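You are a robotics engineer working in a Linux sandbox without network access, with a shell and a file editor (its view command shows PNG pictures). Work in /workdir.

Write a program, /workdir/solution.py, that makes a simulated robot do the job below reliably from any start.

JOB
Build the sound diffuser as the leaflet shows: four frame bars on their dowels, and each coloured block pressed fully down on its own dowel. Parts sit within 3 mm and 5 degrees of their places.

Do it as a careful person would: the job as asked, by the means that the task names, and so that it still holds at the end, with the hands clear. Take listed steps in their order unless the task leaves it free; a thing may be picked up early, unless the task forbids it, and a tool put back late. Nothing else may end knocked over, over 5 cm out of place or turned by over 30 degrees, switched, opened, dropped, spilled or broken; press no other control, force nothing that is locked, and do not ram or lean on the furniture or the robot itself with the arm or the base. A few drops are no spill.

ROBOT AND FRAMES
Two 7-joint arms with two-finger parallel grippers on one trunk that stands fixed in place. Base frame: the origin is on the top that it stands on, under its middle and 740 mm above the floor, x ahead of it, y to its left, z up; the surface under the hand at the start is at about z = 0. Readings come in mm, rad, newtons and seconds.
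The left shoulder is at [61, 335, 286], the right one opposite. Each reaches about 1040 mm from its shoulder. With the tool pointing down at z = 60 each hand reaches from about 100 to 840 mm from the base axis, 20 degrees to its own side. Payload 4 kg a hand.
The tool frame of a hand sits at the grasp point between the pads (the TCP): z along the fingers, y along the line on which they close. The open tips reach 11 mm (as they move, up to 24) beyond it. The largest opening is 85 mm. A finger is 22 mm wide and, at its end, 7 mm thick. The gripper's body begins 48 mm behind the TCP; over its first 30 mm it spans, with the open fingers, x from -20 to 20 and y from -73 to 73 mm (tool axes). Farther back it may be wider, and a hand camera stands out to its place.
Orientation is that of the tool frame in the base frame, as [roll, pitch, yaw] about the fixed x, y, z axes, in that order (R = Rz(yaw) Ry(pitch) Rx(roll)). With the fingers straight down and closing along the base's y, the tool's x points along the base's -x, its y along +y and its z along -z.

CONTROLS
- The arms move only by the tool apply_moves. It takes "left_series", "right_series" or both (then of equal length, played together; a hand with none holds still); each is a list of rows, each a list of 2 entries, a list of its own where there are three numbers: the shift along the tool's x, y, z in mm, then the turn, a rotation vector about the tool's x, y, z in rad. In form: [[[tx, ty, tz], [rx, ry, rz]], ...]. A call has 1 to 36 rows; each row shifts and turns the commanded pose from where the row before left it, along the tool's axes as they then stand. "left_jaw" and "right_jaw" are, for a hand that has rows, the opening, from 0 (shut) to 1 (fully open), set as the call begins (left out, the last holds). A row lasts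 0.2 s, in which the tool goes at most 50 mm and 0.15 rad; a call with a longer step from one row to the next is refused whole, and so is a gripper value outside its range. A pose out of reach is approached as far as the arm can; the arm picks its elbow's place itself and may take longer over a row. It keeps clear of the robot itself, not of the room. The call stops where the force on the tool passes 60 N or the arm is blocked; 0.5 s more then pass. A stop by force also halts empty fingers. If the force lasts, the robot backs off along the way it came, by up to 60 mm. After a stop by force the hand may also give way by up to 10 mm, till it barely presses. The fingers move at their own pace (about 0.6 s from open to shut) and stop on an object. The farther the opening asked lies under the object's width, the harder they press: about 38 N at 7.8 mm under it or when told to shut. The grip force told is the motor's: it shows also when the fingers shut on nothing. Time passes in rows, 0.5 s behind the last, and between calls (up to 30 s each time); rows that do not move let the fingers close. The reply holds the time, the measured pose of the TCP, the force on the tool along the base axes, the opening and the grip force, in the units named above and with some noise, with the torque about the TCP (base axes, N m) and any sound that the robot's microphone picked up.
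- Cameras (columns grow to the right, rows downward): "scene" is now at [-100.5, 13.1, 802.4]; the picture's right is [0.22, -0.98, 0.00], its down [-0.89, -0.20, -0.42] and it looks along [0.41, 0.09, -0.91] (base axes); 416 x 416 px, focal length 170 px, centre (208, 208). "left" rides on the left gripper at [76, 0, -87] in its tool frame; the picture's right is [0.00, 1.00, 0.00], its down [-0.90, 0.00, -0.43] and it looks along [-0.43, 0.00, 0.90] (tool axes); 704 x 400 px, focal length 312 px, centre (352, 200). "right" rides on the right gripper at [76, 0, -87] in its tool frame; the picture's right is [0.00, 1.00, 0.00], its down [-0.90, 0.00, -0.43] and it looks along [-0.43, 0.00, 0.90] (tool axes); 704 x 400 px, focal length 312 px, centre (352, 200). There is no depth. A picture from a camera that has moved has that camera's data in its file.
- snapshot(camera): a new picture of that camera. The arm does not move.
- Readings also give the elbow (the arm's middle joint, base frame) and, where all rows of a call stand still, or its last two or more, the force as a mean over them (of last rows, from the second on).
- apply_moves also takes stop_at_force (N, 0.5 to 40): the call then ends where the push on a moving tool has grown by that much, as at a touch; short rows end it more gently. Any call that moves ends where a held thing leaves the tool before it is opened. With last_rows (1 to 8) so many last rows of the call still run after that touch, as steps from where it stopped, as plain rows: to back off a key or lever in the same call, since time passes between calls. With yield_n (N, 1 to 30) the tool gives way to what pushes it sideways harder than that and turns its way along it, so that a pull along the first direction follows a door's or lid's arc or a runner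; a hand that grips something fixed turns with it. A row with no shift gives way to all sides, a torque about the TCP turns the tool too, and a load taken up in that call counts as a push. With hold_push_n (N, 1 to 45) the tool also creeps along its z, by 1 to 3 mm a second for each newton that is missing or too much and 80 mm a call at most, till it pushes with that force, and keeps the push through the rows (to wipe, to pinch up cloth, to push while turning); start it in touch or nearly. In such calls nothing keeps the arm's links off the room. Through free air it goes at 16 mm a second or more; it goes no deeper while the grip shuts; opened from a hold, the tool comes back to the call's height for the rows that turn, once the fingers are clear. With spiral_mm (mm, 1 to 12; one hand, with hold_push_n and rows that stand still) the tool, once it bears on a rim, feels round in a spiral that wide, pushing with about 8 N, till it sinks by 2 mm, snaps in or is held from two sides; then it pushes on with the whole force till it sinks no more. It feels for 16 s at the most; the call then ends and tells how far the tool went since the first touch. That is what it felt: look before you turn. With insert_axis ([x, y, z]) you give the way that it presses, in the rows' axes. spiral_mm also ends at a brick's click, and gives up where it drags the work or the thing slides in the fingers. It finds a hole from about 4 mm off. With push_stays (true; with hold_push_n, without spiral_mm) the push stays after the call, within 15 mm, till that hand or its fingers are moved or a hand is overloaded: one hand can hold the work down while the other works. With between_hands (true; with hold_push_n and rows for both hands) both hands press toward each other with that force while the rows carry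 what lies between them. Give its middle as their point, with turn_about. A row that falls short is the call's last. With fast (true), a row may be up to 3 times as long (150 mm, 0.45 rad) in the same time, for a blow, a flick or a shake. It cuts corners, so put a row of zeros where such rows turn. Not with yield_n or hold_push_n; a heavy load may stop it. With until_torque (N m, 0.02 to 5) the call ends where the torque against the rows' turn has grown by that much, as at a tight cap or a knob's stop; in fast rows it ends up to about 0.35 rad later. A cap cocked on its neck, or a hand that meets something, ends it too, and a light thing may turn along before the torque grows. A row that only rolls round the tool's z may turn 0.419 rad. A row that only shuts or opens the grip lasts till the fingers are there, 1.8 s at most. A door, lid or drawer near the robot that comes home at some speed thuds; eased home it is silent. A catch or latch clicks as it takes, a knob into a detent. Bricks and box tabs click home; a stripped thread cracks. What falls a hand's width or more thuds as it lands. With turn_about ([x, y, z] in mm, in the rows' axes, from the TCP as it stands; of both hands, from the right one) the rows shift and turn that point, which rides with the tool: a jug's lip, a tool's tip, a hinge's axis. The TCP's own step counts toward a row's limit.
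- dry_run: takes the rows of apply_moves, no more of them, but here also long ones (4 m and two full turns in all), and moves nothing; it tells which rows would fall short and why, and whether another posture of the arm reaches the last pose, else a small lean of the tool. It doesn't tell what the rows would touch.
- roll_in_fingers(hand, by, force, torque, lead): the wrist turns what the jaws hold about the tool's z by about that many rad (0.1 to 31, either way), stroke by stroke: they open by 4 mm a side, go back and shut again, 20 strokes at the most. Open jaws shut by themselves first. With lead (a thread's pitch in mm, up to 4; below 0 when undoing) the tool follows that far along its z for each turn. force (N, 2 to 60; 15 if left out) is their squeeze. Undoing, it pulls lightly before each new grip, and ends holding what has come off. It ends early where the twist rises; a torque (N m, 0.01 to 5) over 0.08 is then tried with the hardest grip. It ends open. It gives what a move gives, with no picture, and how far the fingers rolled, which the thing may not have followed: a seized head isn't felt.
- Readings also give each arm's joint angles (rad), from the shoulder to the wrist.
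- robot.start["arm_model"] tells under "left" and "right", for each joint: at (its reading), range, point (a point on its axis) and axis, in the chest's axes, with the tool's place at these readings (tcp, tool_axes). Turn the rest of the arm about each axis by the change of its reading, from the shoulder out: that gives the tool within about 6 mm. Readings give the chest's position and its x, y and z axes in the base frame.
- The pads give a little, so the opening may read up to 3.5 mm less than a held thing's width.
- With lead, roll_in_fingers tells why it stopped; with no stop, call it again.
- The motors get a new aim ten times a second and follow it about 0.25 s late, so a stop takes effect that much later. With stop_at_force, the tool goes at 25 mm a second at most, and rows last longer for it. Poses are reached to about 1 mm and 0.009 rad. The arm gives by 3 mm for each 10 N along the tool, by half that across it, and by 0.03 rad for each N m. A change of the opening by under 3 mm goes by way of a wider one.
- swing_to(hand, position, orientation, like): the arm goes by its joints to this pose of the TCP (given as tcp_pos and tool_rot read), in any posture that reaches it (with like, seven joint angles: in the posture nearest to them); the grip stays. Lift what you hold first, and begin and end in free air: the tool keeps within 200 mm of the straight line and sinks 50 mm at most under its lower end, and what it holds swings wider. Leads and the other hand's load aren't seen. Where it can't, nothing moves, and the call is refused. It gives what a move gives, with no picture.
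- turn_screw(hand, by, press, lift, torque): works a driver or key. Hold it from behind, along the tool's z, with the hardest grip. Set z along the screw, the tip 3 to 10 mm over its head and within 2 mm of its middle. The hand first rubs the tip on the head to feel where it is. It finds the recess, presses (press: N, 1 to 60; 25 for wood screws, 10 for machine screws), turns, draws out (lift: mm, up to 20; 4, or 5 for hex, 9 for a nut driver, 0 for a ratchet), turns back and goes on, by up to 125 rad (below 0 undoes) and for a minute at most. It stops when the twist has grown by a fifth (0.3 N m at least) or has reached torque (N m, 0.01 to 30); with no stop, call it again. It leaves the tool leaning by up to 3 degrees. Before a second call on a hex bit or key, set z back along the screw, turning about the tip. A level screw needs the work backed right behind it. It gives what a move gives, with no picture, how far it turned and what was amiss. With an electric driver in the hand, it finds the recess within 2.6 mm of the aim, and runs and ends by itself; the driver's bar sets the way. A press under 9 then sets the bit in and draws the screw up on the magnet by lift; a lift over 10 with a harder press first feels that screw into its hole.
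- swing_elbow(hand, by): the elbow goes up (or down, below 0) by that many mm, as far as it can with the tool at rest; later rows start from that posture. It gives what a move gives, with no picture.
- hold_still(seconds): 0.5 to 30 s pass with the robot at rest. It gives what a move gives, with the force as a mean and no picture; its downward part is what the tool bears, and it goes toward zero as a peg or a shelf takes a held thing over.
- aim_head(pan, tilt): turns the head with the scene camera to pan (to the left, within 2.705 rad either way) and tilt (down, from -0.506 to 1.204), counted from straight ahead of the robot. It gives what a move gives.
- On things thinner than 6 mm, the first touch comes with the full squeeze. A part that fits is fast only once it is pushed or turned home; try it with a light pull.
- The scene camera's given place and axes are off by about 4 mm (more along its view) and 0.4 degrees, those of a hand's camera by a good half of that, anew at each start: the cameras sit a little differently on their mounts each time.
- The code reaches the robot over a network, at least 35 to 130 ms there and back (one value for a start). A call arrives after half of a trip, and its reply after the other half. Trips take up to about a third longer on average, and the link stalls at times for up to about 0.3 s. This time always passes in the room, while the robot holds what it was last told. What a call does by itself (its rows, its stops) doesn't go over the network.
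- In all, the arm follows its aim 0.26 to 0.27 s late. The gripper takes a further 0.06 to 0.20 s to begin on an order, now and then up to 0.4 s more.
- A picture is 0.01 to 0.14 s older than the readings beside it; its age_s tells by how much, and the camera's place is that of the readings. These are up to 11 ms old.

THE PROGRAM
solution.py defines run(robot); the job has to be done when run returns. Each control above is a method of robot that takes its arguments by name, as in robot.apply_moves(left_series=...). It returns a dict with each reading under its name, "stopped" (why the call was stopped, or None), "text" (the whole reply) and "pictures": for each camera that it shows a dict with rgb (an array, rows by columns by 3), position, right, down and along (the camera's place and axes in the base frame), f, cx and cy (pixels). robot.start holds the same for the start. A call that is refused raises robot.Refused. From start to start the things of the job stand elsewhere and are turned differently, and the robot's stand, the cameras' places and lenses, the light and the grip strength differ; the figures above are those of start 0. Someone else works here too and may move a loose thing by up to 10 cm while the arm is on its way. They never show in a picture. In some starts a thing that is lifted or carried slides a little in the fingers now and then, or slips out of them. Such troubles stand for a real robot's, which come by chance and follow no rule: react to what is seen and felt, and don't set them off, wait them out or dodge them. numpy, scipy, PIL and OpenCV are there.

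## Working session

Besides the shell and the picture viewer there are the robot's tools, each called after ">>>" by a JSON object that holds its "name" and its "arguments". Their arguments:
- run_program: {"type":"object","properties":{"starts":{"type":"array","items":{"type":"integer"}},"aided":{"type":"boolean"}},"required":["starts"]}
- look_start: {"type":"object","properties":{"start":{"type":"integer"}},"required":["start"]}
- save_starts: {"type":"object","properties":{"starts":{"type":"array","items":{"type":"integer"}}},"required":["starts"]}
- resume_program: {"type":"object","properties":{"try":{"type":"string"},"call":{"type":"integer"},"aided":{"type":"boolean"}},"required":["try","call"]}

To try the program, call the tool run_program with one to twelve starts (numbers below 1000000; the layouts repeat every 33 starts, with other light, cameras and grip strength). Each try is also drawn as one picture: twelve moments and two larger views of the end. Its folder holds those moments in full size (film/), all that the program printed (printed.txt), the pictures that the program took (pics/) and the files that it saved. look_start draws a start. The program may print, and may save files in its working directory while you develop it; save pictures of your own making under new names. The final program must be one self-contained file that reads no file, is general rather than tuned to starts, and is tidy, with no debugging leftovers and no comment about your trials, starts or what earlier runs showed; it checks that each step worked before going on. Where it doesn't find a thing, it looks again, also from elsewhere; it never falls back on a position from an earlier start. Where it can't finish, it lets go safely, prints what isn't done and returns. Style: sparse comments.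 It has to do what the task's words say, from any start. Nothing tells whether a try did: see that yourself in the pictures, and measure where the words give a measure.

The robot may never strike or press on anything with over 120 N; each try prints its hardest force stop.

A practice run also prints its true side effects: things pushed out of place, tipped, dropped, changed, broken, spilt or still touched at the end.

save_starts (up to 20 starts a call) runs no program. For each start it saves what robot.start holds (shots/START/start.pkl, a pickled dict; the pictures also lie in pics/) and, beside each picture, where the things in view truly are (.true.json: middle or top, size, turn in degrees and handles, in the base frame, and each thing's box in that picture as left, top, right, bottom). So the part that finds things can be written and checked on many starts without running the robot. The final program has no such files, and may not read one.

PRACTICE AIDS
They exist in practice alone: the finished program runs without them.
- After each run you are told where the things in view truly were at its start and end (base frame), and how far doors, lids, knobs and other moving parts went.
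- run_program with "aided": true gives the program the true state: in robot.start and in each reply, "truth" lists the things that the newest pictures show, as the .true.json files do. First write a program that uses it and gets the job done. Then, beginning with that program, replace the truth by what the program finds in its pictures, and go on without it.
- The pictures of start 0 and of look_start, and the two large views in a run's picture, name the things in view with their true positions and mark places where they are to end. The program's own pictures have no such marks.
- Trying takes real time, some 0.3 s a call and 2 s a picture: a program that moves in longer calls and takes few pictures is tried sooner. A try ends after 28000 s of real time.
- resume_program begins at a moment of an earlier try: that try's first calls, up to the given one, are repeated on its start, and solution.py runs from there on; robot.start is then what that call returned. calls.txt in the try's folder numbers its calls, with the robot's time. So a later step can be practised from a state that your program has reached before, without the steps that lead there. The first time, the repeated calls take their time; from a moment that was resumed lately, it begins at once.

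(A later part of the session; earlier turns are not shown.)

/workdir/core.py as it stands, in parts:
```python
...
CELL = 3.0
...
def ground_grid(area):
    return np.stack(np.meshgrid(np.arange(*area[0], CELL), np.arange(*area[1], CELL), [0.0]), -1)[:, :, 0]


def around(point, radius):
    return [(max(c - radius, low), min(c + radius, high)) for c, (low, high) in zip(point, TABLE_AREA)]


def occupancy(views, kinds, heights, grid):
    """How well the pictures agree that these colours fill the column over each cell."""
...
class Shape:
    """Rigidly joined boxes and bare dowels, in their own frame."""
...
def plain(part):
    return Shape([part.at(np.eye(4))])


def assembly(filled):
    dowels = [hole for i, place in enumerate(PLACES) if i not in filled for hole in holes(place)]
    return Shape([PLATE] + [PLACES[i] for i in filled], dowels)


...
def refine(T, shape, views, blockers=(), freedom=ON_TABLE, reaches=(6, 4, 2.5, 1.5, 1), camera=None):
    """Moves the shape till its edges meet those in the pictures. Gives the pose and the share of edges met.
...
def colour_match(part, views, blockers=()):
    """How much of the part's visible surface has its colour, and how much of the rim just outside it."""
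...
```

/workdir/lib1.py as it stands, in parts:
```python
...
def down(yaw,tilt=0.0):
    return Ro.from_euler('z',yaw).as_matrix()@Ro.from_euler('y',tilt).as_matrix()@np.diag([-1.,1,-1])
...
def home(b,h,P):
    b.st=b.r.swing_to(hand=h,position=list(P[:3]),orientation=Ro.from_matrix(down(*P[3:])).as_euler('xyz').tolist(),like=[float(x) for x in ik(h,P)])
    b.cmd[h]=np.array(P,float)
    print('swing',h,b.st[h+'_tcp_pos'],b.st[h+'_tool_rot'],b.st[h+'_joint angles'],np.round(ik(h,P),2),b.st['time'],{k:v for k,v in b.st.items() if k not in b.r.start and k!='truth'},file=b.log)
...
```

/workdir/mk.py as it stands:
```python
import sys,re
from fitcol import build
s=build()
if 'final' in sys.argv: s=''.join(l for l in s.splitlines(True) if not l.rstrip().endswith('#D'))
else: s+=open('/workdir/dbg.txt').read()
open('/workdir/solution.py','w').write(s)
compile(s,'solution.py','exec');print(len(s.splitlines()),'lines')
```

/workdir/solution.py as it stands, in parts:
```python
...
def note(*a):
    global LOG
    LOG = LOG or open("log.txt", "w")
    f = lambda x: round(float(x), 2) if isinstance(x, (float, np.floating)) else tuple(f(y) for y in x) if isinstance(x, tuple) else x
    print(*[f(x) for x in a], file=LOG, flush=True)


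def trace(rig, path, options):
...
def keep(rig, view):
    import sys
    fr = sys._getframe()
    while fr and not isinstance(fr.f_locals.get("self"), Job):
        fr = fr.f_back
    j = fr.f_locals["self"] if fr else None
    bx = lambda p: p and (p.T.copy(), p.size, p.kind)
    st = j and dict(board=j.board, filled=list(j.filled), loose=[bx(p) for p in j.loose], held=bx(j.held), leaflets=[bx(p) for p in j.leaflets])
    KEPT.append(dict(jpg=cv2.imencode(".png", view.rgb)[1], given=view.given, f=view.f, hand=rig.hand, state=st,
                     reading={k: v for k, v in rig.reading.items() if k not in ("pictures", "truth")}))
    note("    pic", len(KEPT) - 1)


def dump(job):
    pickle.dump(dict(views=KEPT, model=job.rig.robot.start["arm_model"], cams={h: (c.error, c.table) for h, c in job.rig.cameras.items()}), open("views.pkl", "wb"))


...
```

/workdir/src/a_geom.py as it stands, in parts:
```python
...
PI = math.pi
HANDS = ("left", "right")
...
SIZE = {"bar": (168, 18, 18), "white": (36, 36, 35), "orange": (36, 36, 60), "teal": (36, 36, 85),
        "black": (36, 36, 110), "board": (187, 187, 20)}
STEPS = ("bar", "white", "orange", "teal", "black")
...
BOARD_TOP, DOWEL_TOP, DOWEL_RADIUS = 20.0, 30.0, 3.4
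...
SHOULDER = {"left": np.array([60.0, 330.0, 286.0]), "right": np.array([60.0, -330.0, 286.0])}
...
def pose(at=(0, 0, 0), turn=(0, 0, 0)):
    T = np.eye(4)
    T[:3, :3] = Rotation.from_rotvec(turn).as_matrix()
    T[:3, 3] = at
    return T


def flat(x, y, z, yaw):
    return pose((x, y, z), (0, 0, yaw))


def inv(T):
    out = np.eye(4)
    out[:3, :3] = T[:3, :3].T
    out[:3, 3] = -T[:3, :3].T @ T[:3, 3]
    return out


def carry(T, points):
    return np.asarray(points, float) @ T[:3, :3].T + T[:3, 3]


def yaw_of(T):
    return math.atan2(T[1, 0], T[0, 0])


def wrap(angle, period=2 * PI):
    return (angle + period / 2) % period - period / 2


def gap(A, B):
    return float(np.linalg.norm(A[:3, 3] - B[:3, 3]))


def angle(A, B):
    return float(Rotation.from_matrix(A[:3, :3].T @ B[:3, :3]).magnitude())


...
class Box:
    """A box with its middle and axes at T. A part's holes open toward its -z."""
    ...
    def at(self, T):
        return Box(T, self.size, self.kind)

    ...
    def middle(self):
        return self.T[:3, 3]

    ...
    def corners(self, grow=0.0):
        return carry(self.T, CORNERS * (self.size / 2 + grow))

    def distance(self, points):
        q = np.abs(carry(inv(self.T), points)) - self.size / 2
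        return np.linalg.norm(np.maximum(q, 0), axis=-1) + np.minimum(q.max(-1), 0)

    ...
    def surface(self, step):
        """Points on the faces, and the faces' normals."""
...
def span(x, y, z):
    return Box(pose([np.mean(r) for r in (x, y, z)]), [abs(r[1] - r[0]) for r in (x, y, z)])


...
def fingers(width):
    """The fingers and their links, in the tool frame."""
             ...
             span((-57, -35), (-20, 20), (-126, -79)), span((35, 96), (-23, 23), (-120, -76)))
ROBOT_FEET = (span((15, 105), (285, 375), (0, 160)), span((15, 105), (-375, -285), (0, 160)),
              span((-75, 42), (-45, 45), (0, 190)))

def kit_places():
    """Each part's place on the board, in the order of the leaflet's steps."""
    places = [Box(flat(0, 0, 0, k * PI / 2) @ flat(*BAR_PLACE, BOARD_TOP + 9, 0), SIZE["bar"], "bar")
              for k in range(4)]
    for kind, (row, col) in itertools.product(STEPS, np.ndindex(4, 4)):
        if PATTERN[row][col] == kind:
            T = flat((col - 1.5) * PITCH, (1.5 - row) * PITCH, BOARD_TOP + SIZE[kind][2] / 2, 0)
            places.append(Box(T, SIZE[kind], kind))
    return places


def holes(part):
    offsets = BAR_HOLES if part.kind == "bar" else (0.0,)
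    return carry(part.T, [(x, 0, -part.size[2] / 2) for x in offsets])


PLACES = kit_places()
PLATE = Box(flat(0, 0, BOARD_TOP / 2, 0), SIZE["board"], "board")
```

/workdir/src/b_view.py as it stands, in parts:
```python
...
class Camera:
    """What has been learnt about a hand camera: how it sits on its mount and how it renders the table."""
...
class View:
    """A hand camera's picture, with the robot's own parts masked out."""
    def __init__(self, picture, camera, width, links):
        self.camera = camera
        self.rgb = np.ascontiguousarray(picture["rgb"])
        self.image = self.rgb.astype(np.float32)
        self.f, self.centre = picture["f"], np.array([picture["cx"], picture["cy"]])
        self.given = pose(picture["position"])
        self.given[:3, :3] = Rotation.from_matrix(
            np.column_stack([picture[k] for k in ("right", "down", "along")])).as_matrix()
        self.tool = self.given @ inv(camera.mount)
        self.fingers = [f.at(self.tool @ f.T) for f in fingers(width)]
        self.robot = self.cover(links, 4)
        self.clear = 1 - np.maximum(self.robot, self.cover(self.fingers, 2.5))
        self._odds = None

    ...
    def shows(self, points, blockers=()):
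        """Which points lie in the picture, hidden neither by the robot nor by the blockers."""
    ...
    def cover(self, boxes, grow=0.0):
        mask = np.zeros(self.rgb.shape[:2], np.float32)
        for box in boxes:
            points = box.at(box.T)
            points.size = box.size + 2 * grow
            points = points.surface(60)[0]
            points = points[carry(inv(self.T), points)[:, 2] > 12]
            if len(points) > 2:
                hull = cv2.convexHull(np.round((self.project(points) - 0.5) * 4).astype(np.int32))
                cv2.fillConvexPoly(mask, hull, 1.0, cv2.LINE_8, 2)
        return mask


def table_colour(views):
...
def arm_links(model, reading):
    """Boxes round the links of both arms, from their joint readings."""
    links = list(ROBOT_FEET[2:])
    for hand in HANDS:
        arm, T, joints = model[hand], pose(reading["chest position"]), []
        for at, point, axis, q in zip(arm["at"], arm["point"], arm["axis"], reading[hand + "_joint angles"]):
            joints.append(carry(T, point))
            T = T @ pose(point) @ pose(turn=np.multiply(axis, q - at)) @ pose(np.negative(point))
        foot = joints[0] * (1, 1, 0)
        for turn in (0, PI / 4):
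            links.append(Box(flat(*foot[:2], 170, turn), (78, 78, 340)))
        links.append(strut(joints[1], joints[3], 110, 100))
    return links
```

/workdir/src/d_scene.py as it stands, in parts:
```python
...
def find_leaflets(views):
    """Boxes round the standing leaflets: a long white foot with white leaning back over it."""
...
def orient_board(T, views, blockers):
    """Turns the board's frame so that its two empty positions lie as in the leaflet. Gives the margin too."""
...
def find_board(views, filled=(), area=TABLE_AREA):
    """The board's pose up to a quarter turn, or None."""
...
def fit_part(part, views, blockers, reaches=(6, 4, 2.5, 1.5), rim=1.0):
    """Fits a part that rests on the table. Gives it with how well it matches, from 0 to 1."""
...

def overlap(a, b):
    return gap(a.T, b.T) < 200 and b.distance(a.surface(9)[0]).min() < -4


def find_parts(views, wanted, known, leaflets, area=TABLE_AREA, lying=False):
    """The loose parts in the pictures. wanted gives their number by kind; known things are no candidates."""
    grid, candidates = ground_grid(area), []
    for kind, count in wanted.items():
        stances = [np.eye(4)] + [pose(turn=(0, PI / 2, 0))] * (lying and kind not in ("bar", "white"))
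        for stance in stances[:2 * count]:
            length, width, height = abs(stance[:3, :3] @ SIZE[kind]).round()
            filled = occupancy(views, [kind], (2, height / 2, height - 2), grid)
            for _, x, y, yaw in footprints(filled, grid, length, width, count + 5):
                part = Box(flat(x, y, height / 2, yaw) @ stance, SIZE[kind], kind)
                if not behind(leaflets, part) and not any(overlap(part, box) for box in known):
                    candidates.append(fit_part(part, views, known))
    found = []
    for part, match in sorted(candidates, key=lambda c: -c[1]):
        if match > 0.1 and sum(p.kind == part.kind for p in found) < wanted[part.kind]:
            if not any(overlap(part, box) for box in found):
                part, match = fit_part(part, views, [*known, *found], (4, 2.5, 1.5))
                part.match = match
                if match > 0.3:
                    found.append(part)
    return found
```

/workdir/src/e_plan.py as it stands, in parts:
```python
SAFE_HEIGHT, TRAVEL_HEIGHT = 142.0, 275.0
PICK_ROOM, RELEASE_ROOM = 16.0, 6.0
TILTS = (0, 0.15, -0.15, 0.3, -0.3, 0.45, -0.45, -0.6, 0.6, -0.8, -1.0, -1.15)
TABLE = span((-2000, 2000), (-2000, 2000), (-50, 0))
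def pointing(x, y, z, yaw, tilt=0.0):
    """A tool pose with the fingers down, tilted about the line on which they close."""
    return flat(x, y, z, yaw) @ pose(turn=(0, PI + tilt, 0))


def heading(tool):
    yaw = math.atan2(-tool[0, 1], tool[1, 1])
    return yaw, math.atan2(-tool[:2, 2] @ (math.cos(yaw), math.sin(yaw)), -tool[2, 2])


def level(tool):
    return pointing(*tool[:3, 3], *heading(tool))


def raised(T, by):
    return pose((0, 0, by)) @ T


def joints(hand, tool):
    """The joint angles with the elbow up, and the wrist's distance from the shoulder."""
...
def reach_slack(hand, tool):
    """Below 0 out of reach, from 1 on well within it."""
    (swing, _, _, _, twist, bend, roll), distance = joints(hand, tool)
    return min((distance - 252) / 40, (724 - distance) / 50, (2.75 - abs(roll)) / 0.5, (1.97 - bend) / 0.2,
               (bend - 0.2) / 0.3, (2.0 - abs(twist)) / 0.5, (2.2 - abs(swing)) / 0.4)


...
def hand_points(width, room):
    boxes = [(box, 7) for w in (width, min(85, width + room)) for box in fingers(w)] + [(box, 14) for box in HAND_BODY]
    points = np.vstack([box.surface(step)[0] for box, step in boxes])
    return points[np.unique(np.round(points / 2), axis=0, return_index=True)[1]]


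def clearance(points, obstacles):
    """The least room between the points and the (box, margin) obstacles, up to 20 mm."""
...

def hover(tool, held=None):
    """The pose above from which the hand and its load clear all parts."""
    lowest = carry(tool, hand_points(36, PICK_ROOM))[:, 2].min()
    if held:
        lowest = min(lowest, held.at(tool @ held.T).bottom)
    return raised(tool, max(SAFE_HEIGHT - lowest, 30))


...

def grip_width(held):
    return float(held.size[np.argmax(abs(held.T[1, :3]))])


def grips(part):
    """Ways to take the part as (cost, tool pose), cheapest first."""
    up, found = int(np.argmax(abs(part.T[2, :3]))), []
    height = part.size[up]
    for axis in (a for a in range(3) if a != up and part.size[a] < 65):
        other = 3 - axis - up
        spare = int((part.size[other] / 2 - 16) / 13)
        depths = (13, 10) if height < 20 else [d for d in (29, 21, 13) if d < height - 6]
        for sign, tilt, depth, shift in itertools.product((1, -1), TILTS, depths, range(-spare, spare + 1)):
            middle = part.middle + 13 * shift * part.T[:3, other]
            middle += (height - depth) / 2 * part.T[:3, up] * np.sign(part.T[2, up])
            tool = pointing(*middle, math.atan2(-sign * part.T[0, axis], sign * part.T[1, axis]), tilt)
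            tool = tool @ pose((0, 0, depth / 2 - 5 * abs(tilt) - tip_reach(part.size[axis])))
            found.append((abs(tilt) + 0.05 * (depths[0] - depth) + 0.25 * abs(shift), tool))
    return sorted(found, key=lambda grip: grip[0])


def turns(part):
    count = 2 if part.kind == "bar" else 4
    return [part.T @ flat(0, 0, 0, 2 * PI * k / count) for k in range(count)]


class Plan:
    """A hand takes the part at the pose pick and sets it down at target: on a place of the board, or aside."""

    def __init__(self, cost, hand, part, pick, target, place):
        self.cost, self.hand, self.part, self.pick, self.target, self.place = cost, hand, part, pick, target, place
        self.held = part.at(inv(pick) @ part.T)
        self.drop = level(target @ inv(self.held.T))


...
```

```bash
cd /workdir; python - <<'E'
s=open('src/a_geom.py').read()
a=s.index("ROBOT_FEET = (");b=s.index("def kit_places")
s=s[:a]+"HEAD_POLE = span((-75, 42), (-45, 45), (0, 190))\n\n\n"+s[b:]
open('src/a_geom.py','w').write(s)
s=open('src/b_view.py').read()
s=s.replace("links = list(ROBOT_FEET[2:])","links = [HEAD_POLE]")
s=s.replace('''        self.fingers = [f.at(self.tool @ f.T) for f in fingers(width)]
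        self.robot = self.cover(links, 4)
        self.clear = 1 - np.maximum(self.robot, self.cover(self.fingers, 2.5))
''','''        grippers = [finger.at(self.tool @ finger.T) for finger in fingers(width)]
        self.clear = (1 - self.cover(links, 4)) * (1 - self.cover(grippers, 2.5))
''')
s=s.replace('''            points = box.at(box.T)
            points.size = box.size + 2 * grow
            points = points.surface(60)[0]
''','''            points = Box(box.T, box.size + 2 * grow).surface(60)[0]
''')
open('src/b_view.py','w').write(s)

s=open('src/e_plan.py').read()
a=s.index("def hover(tool");b=s.index("def grip_width")
s=s[:a]+'''def outline(tool, held=None):
    points = hand_points(36, PICK_ROOM)
    return carry(tool, np.vstack([points, held.corners()]) if held else points)


def hover(tool, held=None):
    """The pose above from which the hand and its load clear all parts."""
    return raised(tool, max(SAFE_HEIGHT - outline(tool, held)[:, 2].min(), 30))


def robot_room(hand, points):
    """How far the points keep from the columns of the arms and of the head."""
    columns = [(*SHOULDER[h][:2], 60, 350 if h == hand else 750) for h in HANDS] + [(-15, 0, 64, 900)]
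    return min(np.hypot(points[:, 0] - x, points[:, 1] - y).min(initial=200, where=points[:, 2] < top) - radius
               for x, y, radius, top in columns)


def pose_cost(hand, tool, held, room, obstacles):
    """What it costs to grip or let go of the held part at this pose."""
    slack, tilt = reach_slack(hand, tool), heading(tool)[1]
    if slack < 0 or not -1.25 < tilt < 0.85:
        return math.inf
    above = hover(tool, held)
    slack = min(slack, reach_slack(hand, above), *(robot_room(hand, outline(T)) / 15 for T in (tool, above)))
    if slack < 0:
        return math.inf
    free = clearance(carry(tool, hand_points(grip_width(held), room)), obstacles)
    if free < 0:
        return math.inf
    return 3 * max(0, 1 - slack) ** 2 + 3 * max(0, 1 - free / 8) ** 2 + 2 * tilt ** 2


'''+s[b:]
a=s.index("class Plan:")
s=s[:a]+'''def flips_needed(part):
    """How many quarter turns in the hand bring the part's holes to face down."""
    if part.T[2, 2] > 0.7:
        return 0
    return 1 if (abs(part.T[2, 0]) > 0.7 if part.kind == "bar" else part.T[2, 2] > -0.7) else 2


STANCES = [pose(turn=turn) for turn in ((0, 0, 0), (0, PI / 2, 0), (0, -PI / 2, 0), (PI / 2, 0, 0), (-PI / 2, 0, 0),
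                                        (PI, 0, 0))]


def standing(kind, stance, x, y, yaw, floor=0.0):
    height = abs(stance[2, :3]) @ SIZE[kind]
    return Box(flat(x, y, floor + height / 2, yaw) @ stance, SIZE[kind], kind)


class Plan:
    """A hand takes the part at the pose pick and sets it down at target: on a place of the board, or aside."""

    def __init__(self, cost, hand, part, pick, room, target, place):
        self.cost, self.hand, self.part, self.pick, self.room = cost, hand, part, pick, room
        self.target, self.place = target, place
        self.held = part.at(inv(pick) @ part.T)
        self.drop = level(target @ inv(self.held.T))


def best_drop(hand, held, targets, obstacles, bound=math.inf):
    """The cheapest of the (cost, pose, place) targets for a held part, or None."""
    best, back = None, inv(held.T)
    for cost, T, place in targets:
        tool = T @ back
        if cost < bound and abs(tool[2, 1]) < 0.4 and tool[2, 2] < -0.3:
            cost += pose_cost(hand, level(tool), held, RELEASE_ROOM, obstacles)
            if cost < bound:
                best, bound = (cost, T, place), cost - 0.1
    return best


def best_plan(part, targets, obstacles, hand_costs, banned=(), bound=math.inf):
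    """The cheapest plan that brings the part to one of the targets, or None."""
    best, targets = None, sorted(targets, key=lambda target: target[0])
    for (own, pick), (hand, extra) in itertools.product(grips(part), hand_costs.items()):
        if own + extra >= bound or any(h == hand and gap(T, pick) < 30 and angle(T, pick) < 0.1 for h, T in banned):
            continue
        held = part.at(inv(pick) @ part.T)
        cost, room = pose_cost(hand, pick, held, PICK_ROOM, obstacles), PICK_ROOM
        if 1.5 < cost:
            cost, room = min((cost, room), (1.5 + pose_cost(hand, pick, held, TIGHT_ROOM, obstacles), TIGHT_ROOM))
        cost += own + extra
        if drop := cost < bound and best_drop(hand, held, targets, obstacles, bound - cost):
            best = Plan(cost + drop[0], hand, part, pick, room, *drop[1:])
            bound = best.cost - 0.1
    return best


def open_air(hand, point):
    """The nearest spot over which the upright hand can turn freely."""
    spot, shoulder = np.array(point[:2], float), SHOULDER[hand][:2]
    for _ in range(3):
        for column in (shoulder * (1, -1), np.array([-15.0, 0])):
            spot[0] = max(spot[0], column[0] + math.sqrt(max(0, 195 ** 2 - (spot[1] - column[1]) ** 2)))
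        spot[0] = min(spot[0], 460)
        radius = np.linalg.norm(spot - shoulder)
        spot = shoulder + (spot - shoulder) * np.clip(radius, 290, 620) / radius
    return spot


def route(hand, start, goal, held=None):
    """Poses from one hovering pose to another, upright in between and round the hand's own shoulder."""
    ends, height = [], max(TRAVEL_HEIGHT, hover(pointing(0, 0, 0, 0), held)[2, 3])
    for tool in (start, goal):
        out = open_air(hand, tool[:3, 3]) - SHOULDER[hand][:2]
        swing = math.atan2(out[1], out[0])
        ends.append([np.linalg.norm(out), swing, max(tool[2, 3], height), (heading(tool)[0] - swing) % (2 * PI)])
    path = []
    for radius, swing, z, yaw in np.linspace(*ends, 7):
        spot = open_air(hand, SHOULDER[hand][:2] + radius * np.array([math.cos(swing), math.sin(swing)]))
        path.append(pointing(*spot, z, np.clip(yaw, 0.45, 2 * PI - 0.45) + swing))
    return path + [goal]
'''
s=s.replace("PICK_ROOM, RELEASE_ROOM = 16.0, 6.0","PICK_ROOM, TIGHT_ROOM, RELEASE_ROOM = 16.0, 8.0, 6.0")
s=s.replace("0.25 * abs(shift), tool","(0.6 if part.kind == \"bar\" else 0.15) * abs(shift), tool")
open('src/e_plan.py','w').write(s)
E
cat > src/f_rig.py <<'E'


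PARK = {"left": pointing(230, 620, 400, PI + 0.8), "right": pointing(230, -620, 400, PI - 0.8)}


class Setback(Exception):
    """A step did not go as planned."""


def rows_along(start, path, step, turn=0.14):
    rows = []
    for goal in path:
        change = inv(start) @ goal
        shift, spin = change[:3, 3], Rotation.from_matrix(change[:3, :3]).as_rotvec()
        count = math.ceil(max(np.linalg.norm(shift) / step, np.linalg.norm(spin) / turn) - 1e-4)
        for i in range(count):
            rows.append([(shift / count @ pose(turn=spin * i / count)[:3, :3]).tolist(), (spin / count).tolist()])
        start = goal if count else start
    return rows


class Rig:
    """The robot, working with one hand at a time while the other is parked."""

    def __init__(self, robot):
        self.robot, self.reading = robot, robot.start
        self.cameras = {hand: Camera(hand) for hand in HANDS}
        self.shift = {hand: np.zeros(3) for hand in HANDS}
        self.hand = self.aim = self.held = None
        self.stops, self.heard = [], ""

    def read(self, name):
        return self.reading[f"{self.hand}_{name}"]

    def measured(self):
        T = pose(self.read("tcp_pos"))
        T[:3, :3] = Rotation.from_euler("xyz", self.read("tool_rot")).as_matrix()
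        return T

    @property
    def tool(self):
        """Where the tool is, in the same terms as its camera's pictures."""
        return pose(self.shift[self.hand]) @ self.measured()

    def holds(self):
        return self.held is not None and abs(self.read("width") + 1 - grip_width(self.held)) < 3

    def begin(self):
        for self.hand in HANDS:
            self.aim = self.measured()
            x, _, z = self.aim[:3, 3]
            self.move(pose((min(450 - x, 0), 0, 400 - z)) @ self.aim, opening=85)
        for self.hand in reversed(HANDS):
            self.swing_home()

    def swing_home(self):
        park = PARK[self.hand]
        self.reading = self.robot.swing_to(
            hand=self.hand, position=park[:3, 3].tolist(), like=[float(q) for q in joints(self.hand, park)[0]],
            orientation=Rotation.from_matrix(park[:3, :3]).as_euler("xyz").tolist())
        self.aim = park

    def use(self, hand):
        if hand != self.hand:
            self.park()
            self.hand, self.aim = hand, PARK[hand]

    def park(self):
        if gap(self.aim, PARK[self.hand]) > 1:
            self.move(*route(self.hand, self.aim, PARK[self.hand]))
            self.swing_home()

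    def move(self, *path, opening=None, step=40, rest=0, **options):
        """Moves straight from pose to pose. Tells whether the arm got there unhindered."""
        rows = rows_along(self.aim, path, step) + [[[0, 0, 0], [0, 0, 0]]] * rest
        start, goal = self.aim, path[-1] if path else self.aim
        if opening is not None:
            options[self.hand + "_jaw"] = min(1.0, opening / 85)
        for first in range(0, len(rows), 36):
            self.reading = self.robot.apply_moves(**{self.hand + "_series": rows[first:first + 36]}, **options)
            self.heard += str(self.reading.get("heard", ""))
            trace(self, path, options)  #D
            if self.reading["stopped"] or any("out of reach" in key for key in self.reading):
                self.aim = self.measured()
                if "on the row's line" in self.reading["text"] and gap(start, goal) > 0.1:
                    way = (goal - start)[:3, 3] / gap(start, goal)
                    self.aim = pose(way * ((self.aim - goal)[:3, 3] @ way)) @ goal
                return False
        self.aim = goal
        if np.linalg.norm(self.read("wrist_force")) < 3:
            self.stops.append((self.measured(), goal))
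        return True

    def bring(self, point, spot, **options):
        """Shifts the tool so that a point riding with it comes to the spot, allowing for the arm's recent errors."""
        errors = [carry(got, point) - carry(aim, point) for got, aim in self.stops[-4:]
                  if gap(aim, self.aim) < 25 and angle(aim, self.aim) < 1e-4]
        error = self.shift[self.hand] + (np.mean(errors, 0) if errors else 0)
        return self.move(pose(spot - error - carry(self.aim, point)) @ self.aim, **options)

    def travel(self, goal, **options):
        if not self.move(*route(self.hand, self.aim, goal, self.held), **options):
            raise Setback("the arm was held up on its way")
        if gap(self.measured(), goal) > 5 or angle(self.measured(), goal) > 0.025:
            self.aim = self.measured()
            self.move(goal)

    def rise(self):
        if outline(self.aim, self.held)[:, 2].min() < SAFE_HEIGHT - 5:
            above = hover(self.aim, self.held)
            self.move(raised(self.aim, 14), step=7)
            self.move(above)

    def set_jaws(self, opening):
        self.move(opening=opening, rest=4)

    def can_follow(self, path):
        reply = self.robot.dry_run(**{self.hand + "_series": rows_along(self.aim, path, 400, 1.0)})
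        if any("fall short" in key for key in reply): note("DRY", reply["text"][:300])  #D
        return not any("fall short" in key for key in reply)

    def look(self):
        picture = self.robot.snapshot(camera=self.hand)["pictures"][self.hand]
        links = arm_links(self.robot.start["arm_model"], self.reading)
        view = View(picture, self.cameras[self.hand], self.read("width"), links)
        self.shift[self.hand] = view.tool[:3, 3] - self.read("tcp_pos")
        keep(self, view)  #D
        return view

    def look_from(self, goal):
        """A picture of the table from this pose, with whatever the hand holds masked out."""
        self.travel(goal, opening=None if self.held else 85)
        view = self.look()
        if self.held:
            view.clear *= 1 - view.cover([self.held.at(view.tool @ self.held.T)], 4)
        return view

    def look_at(self, point, z, turn):
        """A picture from over the point, with the hand turned by so much from its middle posture."""
        spot, shoulder = open_air(self.hand, point), SHOULDER[self.hand]
        swing = math.atan2(spot[1] - shoulder[1], spot[0] - shoulder[0])
        return self.look_from(pointing(*spot, z, swing + PI - turn * np.sign(shoulder[1])))
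E
cat > src/g_job.py <<'E'


SURVEY = ((300, 370, 0, 0), (480, 350, 0, 0), (400, 90, PI, 0), (250, 90, PI, 0.3))
BARE_BOARD = Shape([PLATE], [hole for bar in PLACES[:4] for hole in holes(bar)])
BOARD_FREEDOM = (20, 20, 1.5, 0.004, 0.004, 0.5)


class Bench:
    """What is known about the things on the table, and the ways of looking that keep it up to date."""

    def __init__(self, rig):
        self.rig = rig
        self.board, self.filled, self.loose, self.leaflets, self.overview = None, [], [], [], []

    def built(self):
        return [box.at(self.board @ box.T) for box in assembly(self.filled).boxes]

    def others(self, *parts):
        return [p for p in self.loose if p not in parts]

    def obstacles(self, *parts):
        dowels = [Box(self.board @ pose((x, y, 25)), (7, 7, 10)) for x, y, _ in assembly(self.filled).dowels]
        return ([(box, 1) for box in (TABLE, *self.built(), *dowels)] + [(p, 2.5) for p in self.others(*parts)]
                + [(box, 8) for box in self.leaflets])

    def open_places(self):
        return [i for i in range(len(PLACES)) if i not in self.filled]

    def missing(self):
        known = [p.kind for p in (*self.loose, self.rig.held) if p]
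        counts = {kind: sum(PLACES[i].kind == kind for i in self.open_places()) - known.count(kind) for kind in STEPS}
        return {kind: count for kind, count in counts.items() if count > 0}

    def scan(self, hand):
        self.rig.use(hand)
        side = np.sign(SHOULDER[hand][1])
        views = [self.rig.look_from(pointing(x, 50 + side * y, 420, PI - side * turn, tilt))
                 for x, y, turn, tilt in SURVEY]
        if self.rig.cameras[hand].table is None:
            self.rig.cameras[hand].table = table_colour(views)
        return views

    def calibrate(self):
        """Learns from the bare board how the camera sits on its mount, and which way round the board lies."""
        camera = self.rig.cameras[self.rig.hand]
        views = [self.rig.look_at(self.board[:2, 3], z, turn) for z, turn in ((210, 2.2), (170, 0.7), (210, -0.9))]
        T = refine(self.board, BARE_BOARD, views, reaches=(8, 6, 4, 2.9, 2, 1.5), camera=camera)[0]
        T, margin = orient_board(T, views, ())
        self.board, support, _ = refine(T, assembly([]), views, reaches=(2, 1.5, 1, 1), camera=camera)
        note("calibrated", self.board[:2, 3], math.degrees(yaw_of(self.board)), margin, support, camera.error[:3, 3])  #D
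        return views

    def survey(self):
        for hand in HANDS:
            self.overview += self.scan(hand)
            self.board = find_board(self.overview)
            self.overview += self.calibrate()
        self.leaflets = find_leaflets(self.overview)
        self.loose = find_parts(self.overview, self.missing(), self.built(), self.leaflets)
        note("found", len(self.loose), sorted((round(p.match, 2), p.kind) for p in self.loose)[:3])  #D

    def look_again(self, point):
        """Looks round the point and, if something stays missing, over the whole table."""
        views = [self.rig.look_at(point, 290, turn) for turn in (1.7, 0, -1.7)]
        self.update(views)
        for hand in sorted(HANDS, key=lambda h: h != self.rig.hand):
            if self.missing() and (hand == self.rig.hand or not self.rig.held):
                views += self.scan(hand)
                self.update(views)

    def update(self, views):
        shape = assembly(self.filled)
        T, support, count = refine(self.board, shape, views, self.loose, reaches=(4, 2.9, 2, 1.5))
        if support < 0.7 and (found := find_board(views, self.filled, around(self.board[:2, 3], 260))) is not None:
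            fits = [refine(found @ flat(0, 0, 0, k * PI / 2), shape, views) for k in range(4)]
            T, support, count = max((T, support, count), *fits, key=lambda fit: fit[1] * min(fit[2], 300))
        note("update board", T[:2, 3], math.degrees(yaw_of(T)), support, count)  #D
        if support > 0.6 and count > 100:
            self.board = T
        for part in list(self.loose):
            blockers = self.others(part) + self.built()
            if in_sight(part, views, blockers):
                fitted, match = fit_part(part, views, blockers, rim=0.5)
                part.T = fitted.T
                if match < 0.33:
                    note("gone", part.kind, part.middle, match)  #D
                    self.loose.remove(part)
        found = find_parts(views, self.missing(), self.loose + self.built(), self.leaflets, lying=True)
        note("refound", [(p.kind, p.middle.round(), p.T[2, :3].round(), round(p.match, 2)) for p in found], self.missing())  #D
        self.loose += found

    def track_board(self, view):
        """The board as this picture shows it, which takes in the arm's errors of height and lean."""
        held = self.rig.held
        blockers = self.loose + ([held.at(view.tool @ held.T)] if held else [])
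        T, support, count = refine(self.board, assembly(self.filled), [view], blockers, BOARD_FREEDOM,
                                   (5, 4, 2.9, 2, 1.2, 1))
        note("  board", (inv(self.board) @ T)[:3, 3], math.degrees(yaw_of(inv(self.board) @ T)), support, count)  #D
        if support < 0.6 or count < 40:
            raise Setback("the board is not where it was")
        self.board = flat(*T[:2, 3], 0, yaw_of(T))
        return T

    def track_held(self, view):
        """Measures how the part sits in the fingers, where it may have slid or turned."""
        held, built = self.rig.held, self.built()
        closing = abs(held.T[1, :3]) > 0.7

        def fit(slide, tilt, give, swing):
            guess = view.tool @ pose((0, 0, slide + 12), (0, tilt, 0)) @ pose((0, 0, -12)) @ held.T
            freedom = (*np.where(closing, 1, give), *np.where(closing, swing, 0.008))
            T, support, _ = refine(guess, plain(held), [view], built, freedom, (3, 2, 1.3, 0.9, 0.6))
            return support * (0.7 + 0.3 * colour_match(held.at(T), [view], built)[0]), inv(view.tool) @ T

        match, T = firm = fit(0, 0, 0.7, 0.002)
        free = fit(0, 0, 10, 0.2)
        if match < 0.7:
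            guesses = itertools.product((0, 6, 12), (0, 0.1, -0.1, 0.25, -0.25, 0.45, -0.45))
            free = max((fit(*guess, 10, 0.2) for guess in guesses), key=lambda f: f[0] - 0.002 * gap(f[1], T))
        if free[0] > match + 0.2 or match < 0.7 and free[0] > match + 0.1:
            match, T = free
        change = T @ inv(held.T)  #D
        note("  held", holes(held.at(T)).mean(0) - holes(held).mean(0), Rotation.from_matrix(change[:3, :3]).as_rotvec(degrees=True), firm[0], free[0], math.degrees(angle(free[1], firm[1])), "SLIP" * (T is free[1]))  #D
        if match > 0.4:
            self.rig.held = held.at(T)

    def track_part(self, part, view):
        fitted, match = fit_part(part, [view], self.others(part) + self.built(), (6, 4, 2.5, 1.5, 1), rim=0)
        note("  part", fitted.middle - part.middle, math.degrees(angle(fitted.T, part.T)), match)  #D
        if match < 0.35:
            raise Setback(f"the {part.kind} part is not where it was")
        part.T = fitted.T

    def free_spots(self, part):
        """Bare spots of the table with room round them, as (cost, x, y)."""
        grid = ground_grid(((100, 520), (-400, 500)))
        bare = np.float32(occupancy(self.overview, ["table", *STEPS], (0,), grid) > 0.5)
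        room = np.minimum(CELL * ndimage.distance_transform_edt(np.pad(bare, 1))[1:-1, 1:-1] + 20, 110)
        for box in self.others(part) + self.built() + self.leaflets:
            room = np.minimum(room, np.min([box.distance(grid + (0, 0, z)) for z in (10, 60)], 0))
        room -= 0.05 * np.linalg.norm(grid - (330, 50, 0), axis=-1)
        spots = []
        for _ in range(8):
            cell = np.unravel_index(room.argmax(), room.shape)
            spots.append((max(0, 80 - room[cell]) / 25, *grid[cell][:2]))
            room[np.linalg.norm(grid - grid[cell], axis=-1) < 70] = -100
        return spots


class Job:
    def __init__(self, robot):
        self.rig = Rig(robot)
        self.bench = Bench(self.rig)
        self.banned, self.jams = [], 0

    def board_targets(self, part):
        bench = self.bench
        return [(0, T, i) for i in bench.open_places() if PLACES[i].kind == part.kind
                for T in turns(PLACES[i].at(bench.board @ PLACES[i].T))]

    def table_targets(self, part, flips):
        """Poses on free spots from which the part needs that many flips."""
        targets, obstacles = [], [(box, 8) for box, _ in self.bench.obstacles(part)[1:]]
        for (cost, x, y), stance, yaw in itertools.product(self.bench.free_spots(part), STANCES, np.arange(8) * PI / 4):
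            aside = standing(part.kind, stance, x, y, yaw)
            if flips_needed(aside) == flips and gap(aside.T, part.T) + 99 * (flips < flips_needed(part)) > 50:
                if clearance(aside.surface(15)[0], obstacles) > 0:
                    targets.append((cost, aside.T, None))
        return targets

    def cheapest(self, parts, targets_for):
        costs = {hand: 0.4 * (hand != self.rig.hand) for hand in sorted(HANDS, key=lambda h: h != self.rig.hand)}
        best = None
        for part in parts:
            bound = best.cost - 0.1 if best else math.inf
            best = best_plan(part, targets_for(part), self.bench.obstacles(part), costs, self.banned, bound) or best
        return best

    def choose(self, kind):
        """The next move: a part onto the board, else one to a better spot or stance, else a neighbour aside."""
        parts = [p for p in self.bench.loose if p.kind == kind]
        near = [p for p in self.bench.loose if any(p is not q and q.distance(p.middle) < 110 for q in parts)]
        return (self.cheapest([p for p in parts if flips_needed(p) == 0], self.board_targets)
                or self.cheapest(parts, lambda p: self.table_targets(p, max(0, flips_needed(p) - 1)))
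                or self.cheapest(near, lambda p: self.table_targets(p, flips_needed(p))))

    def choose_drop(self, kind):
        """Where the part that is already in the hand goes."""
        rig = self.rig
        part = rig.held.at(rig.tool @ rig.held.T)
        options = [self.board_targets(part)] * (part.kind == kind and self.jams < 2)
        for targets in options + [self.table_targets(part, flips) for flips in range(3)]:
            if drop := best_drop(rig.hand, rig.held, targets, self.bench.obstacles()):
                return Plan(drop[0], rig.hand, part, rig.tool, 0, *drop[1:])
        return None

    def within_reach(self, plan):
        rig = self.rig
        rig.use(plan.hand)
        first, second = hover(plan.pick, plan.held), hover(plan.drop, plan.held)
        return rig.can_follow([*route(rig.hand, rig.aim, first), plan.pick, first,
                               *route(rig.hand, first, second, plan.held), plan.drop])

    def pick(self, plan):
        rig, bench, part = self.rig, self.bench, plan.part
        rig.travel(hover(plan.pick), opening=grip_width(plan.held) + plan.room)
        bench.track_part(part, rig.look())
        rig.move(raised(level(part.T @ inv(plan.held.T)), 45))
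        bench.track_part(part, rig.look())
        grasp = level(part.T @ inv(plan.held.T))
        rig.move(raised(grasp, 36))
        if not rig.bring((0, 0, 0), grasp[:3, 3], stop_at_force=5):
            raise Setback("the fingers met something on the way down")
        rig.set_jaws(0)
        rig.held = part.at(inv(rig.tool) @ part.T)
        if not rig.holds():
            rig.held = None
            rig.set_jaws(min(85, rig.read("width") + 2 * plan.room))
            raise Setback(f"the fingers did not close on the {part.kind} part")
        rig.held.T = squared(rig.held.T)
        bench.loose.remove(part)
        rig.rise()

    def sight(self, plan):
        """Looks at the held part and the board. Gives the tool pose that seats the part, and the seat."""
        rig, bench, place = self.rig, self.bench, PLACES[plan.place]
        if not rig.holds():
            raise Setback(f"the {place.kind} part slipped out")
        view = rig.look()
        bench.track_held(view)
        seat = carry(bench.track_board(view), holes(place).mean(0))
        target = min(turns(place.at(bench.board @ place.T)), key=lambda T: angle(T, plan.target))
        tool = level(target @ inv(rig.held.T))
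        return pose(seat - carry(tool, holes(rig.held).mean(0))) @ tool, seat

    def wiggle(self, twist):
        """Rubs the part round in a widening circle, bearing on it lightly, so that it finds its way in."""
        start, path = self.rig.aim, []
        for i in range(1, 25):
            radius, turn = min(0.8 + 0.1 * i, 0.9 * (24 - i)), i * PI / 4
            centre = start[:3, 3] + (radius * math.cos(turn), radius * math.sin(turn), -2 - 0.12 * i)
            path.append(pose(centre, (0, 0, twist * radius * math.sin(0.6 * turn))) @ pose(-start[:3, 3]) @ start)
        self.rig.move(*path)

    def lower(self, place, seat):
        """Lowers the part from just over its neighbours and presses it home. Tells whether it sits."""
        rig, foot = self.rig, holes(self.rig.held).mean(0)
        entry, away = way_in(place, self.bench.filled)
        aside = seat + self.bench.board[:3, :3] @ away

        def height():
            return carry(rig.tool, foot)[2] - seat[2]

        for lift in (10, 6, 3):
            rig.bring(foot, aside + (0, 0, entry + lift))
        note("  off", carry(rig.tool, foot) - aside - (0, 0, entry + 3))  #D
        rig.heard = ""
        free = rig.bring(foot, aside + (0, 0, 13), stop_at_force=8)
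        if free and away.any():
            rig.bring(foot, seat + (0, 0, 12))
        for attempt in range(3):
            if free or attempt:
                rig.bring(foot, seat + (0, 0, 3), stop_at_force=9)
            note("  down", height(), rig.heard, rig.read("wrist_force"))  #D
            if height() < 8.5 or "snap" in rig.heard:
                for push in (7, 7, 9):
                    rig.move(raised(rig.aim, rig.measured()[2, 3] - push - rig.aim[2, 3]), step=3)
                    note("  press", height(), rig.heard, rig.read("wrist_force"), rig.read("moment"))  #D
                    if seated := height() < 2.5 and (place.kind == "bar" or "snap" in rig.heard):
                        break
                rig.move(raised(rig.aim, rig.measured()[2, 3] - 0.5 - rig.aim[2, 3]), step=4)
                if seated or "snap" in rig.heard:
                    return True
            if height() > entry + 4 or attempt == 2 or not rig.holds():
                return False
            note("  WIGGLE")  #D
            self.wiggle(0.01 * (place.kind == "bar"))

    def insert(self, plan):
        rig, bench, place = self.rig, self.bench, PLACES[plan.place]
        entry = way_in(place, bench.filled)[0]
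        rig.travel(hover(plan.drop, rig.held))
        goal, seat = self.sight(plan)
        for _ in range(2):
            rig.move(raised(goal, entry + 18))
            goal, seat = self.sight(plan)
            if angle(goal, rig.tool) > 0.009:
                rig.move(raised(goal, entry + 14))
            if self.lower(place, seat):
                break
            rig.move(raised(rig.aim, goal[2, 3] + entry + 10 - rig.aim[2, 3]), step=10)
        else:
            self.jams += 1
            raise Setback(f"the {place.kind} part did not go onto its dowel")
        g2, s2 = self.sight(plan)  #D
        note("  RESID", rig.hand, place.kind, rig.tool[:3, :3].T @ (carry(rig.tool, holes(rig.held).mean(0)) - s2), math.degrees(wrap(heading(g2)[0] - heading(rig.tool)[0])), rig.read("wrist_force"))  #D
        self.release()
        bench.filled.append(plan.place)
        self.jams = 0

    def release(self):
        self.rig.set_jaws(grip_width(self.rig.held) + RELEASE_ROOM)
        self.rig.held = None
        self.rig.rise()

    def set_aside(self, plan):
        rig = self.rig
        rig.travel(hover(plan.drop, rig.held))
        self.bench.track_held(rig.look())
        goal = level(plan.target @ inv(rig.held.T))
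        rig.move(raised(goal, 20))
        rig.move(raised(goal, -6), step=3, stop_at_force=3)
        self.release()
        part = plan.part.at(plan.target)
        self.bench.loose.append(part)
        self.bench.track_part(part, rig.look())
        self.jams = 0

    def advance(self, kind):
        """One move toward the end of the step for this kind."""
        plan = self.choose_drop(kind) if self.rig.held else self.choose(kind)
        if plan is None:
            raise Setback(f"no {kind} part can be taken")
        note("PLAN", plan.part.kind, plan.hand, plan.part.middle.round(), plan.place, plan.target[:3, 3].round(), round(plan.cost, 1), heading(plan.pick), heading(plan.drop), plan.held.middle, plan.room)  #D
        if not self.rig.held:
            if not self.within_reach(plan):
                self.banned.append((plan.hand, plan.pick))
                return
            self.pick(plan)
        if plan.place is None:
            self.set_aside(plan)
        else:
            self.insert(plan)

    def build(self):
        rig, bench = self.rig, self.bench
        rig.begin()
        bench.survey()
        setbacks = 0
        while bench.open_places() and setbacks < 4:
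            try:
                self.advance(PLACES[bench.open_places()[0]].kind)
            except Setback as why:
                note("SETBACK", why)  #D
                print("setback:", why)  #D
                setbacks += 1
                if not rig.holds():
                    rig.held = None
                rig.rise()
                bench.look_again(rig.tool[:3, 3])
        print("placed", len(bench.filled))  #D
        rig.look_at(bench.board[:2, 3], 260, 0)  #D
        rig.park()


def run(robot):
    job = Job(robot)
    try:
        job.build()
    finally:  #D
        dump(job)  #D
E
cat >> src/e_plan.py <<'E'


def squared(T):
    """A part's pose in the tool frame once the pads have centred and squared it."""
    axis = T[:3, np.argmax(abs(T[1, :3]))]
    turn = np.cross(axis * np.sign(axis[1]), (0, 1, 0))
    return pose(T[:3, 3] * (1, 0, 1), turn) @ pose(-T[:3, 3]) @ T


def way_in(place, filled):
    """The height over the board at which a part meets something, and a shift that keeps a bar off its neighbours."""
    beside = [PLACES[i] for i in filled if place.distance(PLACES[i].surface(9)[0]).min() < 4]
    away = np.zeros(3)
    for bar in beside * (place.kind == "bar"):
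        away += -place.T[:3, 0] if carry(inv(place.T), bar.middle)[0] > 0 else place.T[:3, 1]
    return max([DOWEL_TOP] + [box.top for box in beside]) - BOARD_TOP, 1.3 * away
E
python - <<'E'
s=open('/workdir/src/d_scene.py').read()
s=s.replace('''def overlap(a, b):''','''def in_sight(part, views, blockers):
    points = part.surface(20)[0]
    return any(view.shows(points, blockers).mean() > 0.7 for view in views)


def overlap(a, b):''').replace("match > 0.3:","match > 0.27:")
open('/workdir/src/d_scene.py','w').write(s)
s=open('/workdir/dbg.txt').read()
s=s.replace('isinstance(fr.f_locals.get("self"), Job)','isinstance(fr.f_locals.get("self"), (Job, Bench))').replace('''    bx = lambda''','''    j = getattr(j, "bench", j)
    bx = lambda''').replace("bx(j.held)","bx(rig.held)")
open('/workdir/dbg.txt','w').write(s)
E
python mk.py
```

```text
1351 lines
```

>>> {"name": "run_program", "arguments": {"starts": [0,12,1]}}

```text
start 0: the program ran to its end; ended at 817 s after 549 calls; force stops 0; side effects: none; picture: runs/013_start0/film.png
truly, at the start (base frame, mm): diffuser back board middle [219.0, 79.0, 15.0], turned -88.0 degrees; frame bar middle [389.0, 366.0, 9.0], turned -179.0 degrees; frame bar middle [87.0, -141.0, 9.0], turned -74.0 degrees; frame bar middle [219.0, 422.0, 9.0], turned 166.0 degrees; frame bar middle [399.0, -231.0, 9.0], turned 2.0 degrees; white block middle [166.0, 238.0, 18.0], turned -93.0 degrees; white block middle [441.0, 32.0, 18.0], turned 12.0 degrees; white block middle [200.0, 322.0, 18.0], turned -11.0 degrees; orange block middle [274.0, -167.0, 30.0], turned -87.0 degrees; orange block middle [427.0, 429.0, 30.0], turned -167.0 degrees; orange block middle [309.0, -89.0, 30.0], turned -103.0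 degrees; orange block middle [294.0, 305.0, 30.0], turned -93.0 degrees; teal block middle [387.0, -45.0, 43.0], turned 118.0 degrees; teal block middle [295.0, 242.0, 43.0], turned -113.0 degrees; teal block middle [368.0, 75.0, 43.0], turned 133.0 degrees; teal block middle [408.0, 208.0, 43.0], turned -155.0 degrees
truly, at the end (base frame, mm): diffuser back board middle [219.0, 81.0, 15.0], turned -89.0 degrees; frame bar middle [230.0, -2.0, 29.0], turned -179.0 degrees; frame bar middle [303.0, 93.0, 29.0], turned 91.0 degrees; frame bar middle [208.0, 166.0, 29.0], turned -178.0 degrees; frame bar middle [134.0, 70.0, 29.0], turned 91.0 degrees; white block middle [236.0, 138.0, 38.0], turned -89.0 degrees; white block middle [163.0, 61.0, 38.0], turned -89.0 degrees; white block middle [276.0, 27.0, 38.0], turned -179.0 degrees; orange block middle [200.0, 62.0, 50.0], turned -179.0 degrees; orange block middle [164.0, 24.0, 50.0], turned 1.0 degrees; orange block middle [274.0, 102.0, 50.0], turned 91.0 degrees; orange block middle [161.0, 136.0, 50.0], turned -179.0 degrees; teal block middle [201.0, 25.0, 63.0], turned 1.0 degrees; teal block middle [198.0, 137.0, 63.0], turned 91.0 degrees; teal block middle [275.0, 64.0, 63.0], turned 91.0 degrees; teal block middle [237.0, 101.0, 63.0], turned 91.0 degrees
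setback: the bar part slipped out
placed 18

start 12: the program ran to its end; ended at 810 s after 530 calls; force stops 0; side effects: none; picture: runs/013_start12/film.png
truly, at the start (base frame, mm): diffuser back board middle [286.0, 172.0, 15.0], turned 178.0 degrees; frame bar middle [313.0, 484.0, 9.0], turned -172.0 degrees; frame bar middle [337.0, -88.0, 9.0], turned -178.0 degrees; frame bar middle [339.0, 550.0, 9.0], turned 169.0 degrees; frame bar middle [310.0, -141.0, 9.0], turned 174.0 degrees; white block middle [231.0, 364.0, 18.0], turned 5.0 degrees; white block middle [434.0, 219.0, 18.0], turned 87.0 degrees; orange block middle [364.0, 29.0, 30.0], turned -55.0 degrees; orange block middle [413.0, 411.0, 30.0], turned -51.0 degrees; orange block middle [116.0, -11.0, 30.0], turned 20.0 degrees; orange block middle [361.0, 319.0, 30.0], turned 55.0 degrees; teal block middle [136.0, 121.0, 43.0], turned -122.0 degrees; teal block middle [449.0, 478.0, 43.0], turned -109.0 degrees; teal block middle [448.0, 30.0, 43.0], turned 136.0 degrees; teal block middle [432.0, 278.0, 43.0], turned 5.0 degrees; black block middle [434.0, 135.0, 55.0], turned 28.0 degrees
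truly, at the end (base frame, mm): diffuser back board middle [286.0, 172.0, 15.0], turned 178.0 degrees; frame bar middle [201.0, 166.0, 29.0], turned 88.0 degrees; frame bar middle [280.0, 258.0, 29.0], turned 178.0 degrees; frame bar middle [371.0, 179.0, 29.0], turned -92.0 degrees; frame bar middle [292.0, 88.0, 29.0], turned -2.0 degrees; white block middle [269.0, 229.0, 38.0], turned -2.0 degrees; white block middle [342.0, 152.0, 38.0], turned -2.0 degrees; white block middle [228.0, 118.0, 38.0], turned 88.0 degrees; orange block middle [344.0, 227.0, 50.0], turned 88.0 degrees; orange block middle [303.0, 116.0, 50.0], turned 178.0 degrees; orange block middle [232.0, 231.0, 50.0], turned 178.0 degrees; orange block middle [268.0, 192.0, 50.0], turned -2.0 degrees; teal block middle [266.0, 117.0, 63.0], turned 87.0 degrees; teal block middle [231.0, 193.0, 63.0], turned 88.0 degrees; teal block middle [304.0, 153.0, 63.0], turned 88.0 degrees; teal block middle [343.0, 189.0, 63.0], turned 178.0 degrees
setback: no white part can be taken
placed 18

start 1: the program ran to its end; ended at 737 s after 516 calls; force stops 0; side effects: none; picture: runs/013_start1/film.png
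truly, at the start (base frame, mm): diffuser back board middle [329.0, 219.0, 15.0], turned -85.0 degrees; frame bar middle [322.0, 446.0, 9.0], turned 178.0 degrees; frame bar middle [339.0, -68.0, 9.0], turned 175.0 degrees; frame bar middle [274.0, 503.0, 9.0], turned -180.0 degrees; frame bar middle [307.0, -134.0, 9.0], turned 176.0 degrees; white block middle [187.0, 190.0, 18.0], turned 94.0 degrees; white block middle [487.0, 493.0, 18.0], turned -59.0 degrees; orange block middle [199.0, 16.0, 30.0], turned -18.0 degrees; orange block middle [161.0, 307.0, 30.0], turned 145.0 degrees; orange block middle [466.0, 16.0, 30.0], turned -26.0 degrees; orange block middle [432.0, 383.0, 30.0], turned -101.0 degrees; teal block middle [94.0, 190.0, 43.0], turned -109.0 degrees; teal block middle [196.0, 419.0, 43.0], turned 118.0 degrees; teal block middle [357.0, 69.0, 43.0], turned 51.0 degrees; teal block middle [398.0, 566.0, 43.0], turned 152.0 degrees; black block middle [465.0, -106.0, 55.0], turned -60.0 degrees
truly, at the end (base frame, mm): diffuser back board middle [324.0, 218.0, 15.0], turned -86.0 degrees; frame bar middle [407.0, 233.0, 29.0], turned 93.0 degrees; frame bar middle [338.0, 134.0, 29.0], turned -176.0 degrees; frame bar middle [310.0, 302.0, 29.0], turned -177.0 degrees; frame bar middle [240.0, 204.0, 29.0], turned -87.0 degrees; white block middle [383.0, 166.0, 38.0], turned 4.0 degrees; white block middle [269.0, 196.0, 38.0], turned 93.0 degrees; white block middle [339.0, 275.0, 38.0], turned -86.0 degrees; orange block middle [306.0, 198.0, 50.0], turned -177.0 degrees; orange block middle [271.0, 159.0, 50.0], turned 2.0 degrees; orange block middle [264.0, 271.0, 50.0], turned -177.0 degrees; orange block middle [379.0, 240.0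, 50.0], turned -177.0 degrees; teal block middle [381.0, 203.0, 63.0], turned -177.0 degrees; teal block middle [308.0, 161.0, 63.0], turned 3.0 degrees; teal block middle [341.0, 238.0, 63.0], turned 3.0 degrees; teal block middle [301.0, 273.0, 63.0], turned 3.0 degrees
placed 18
```

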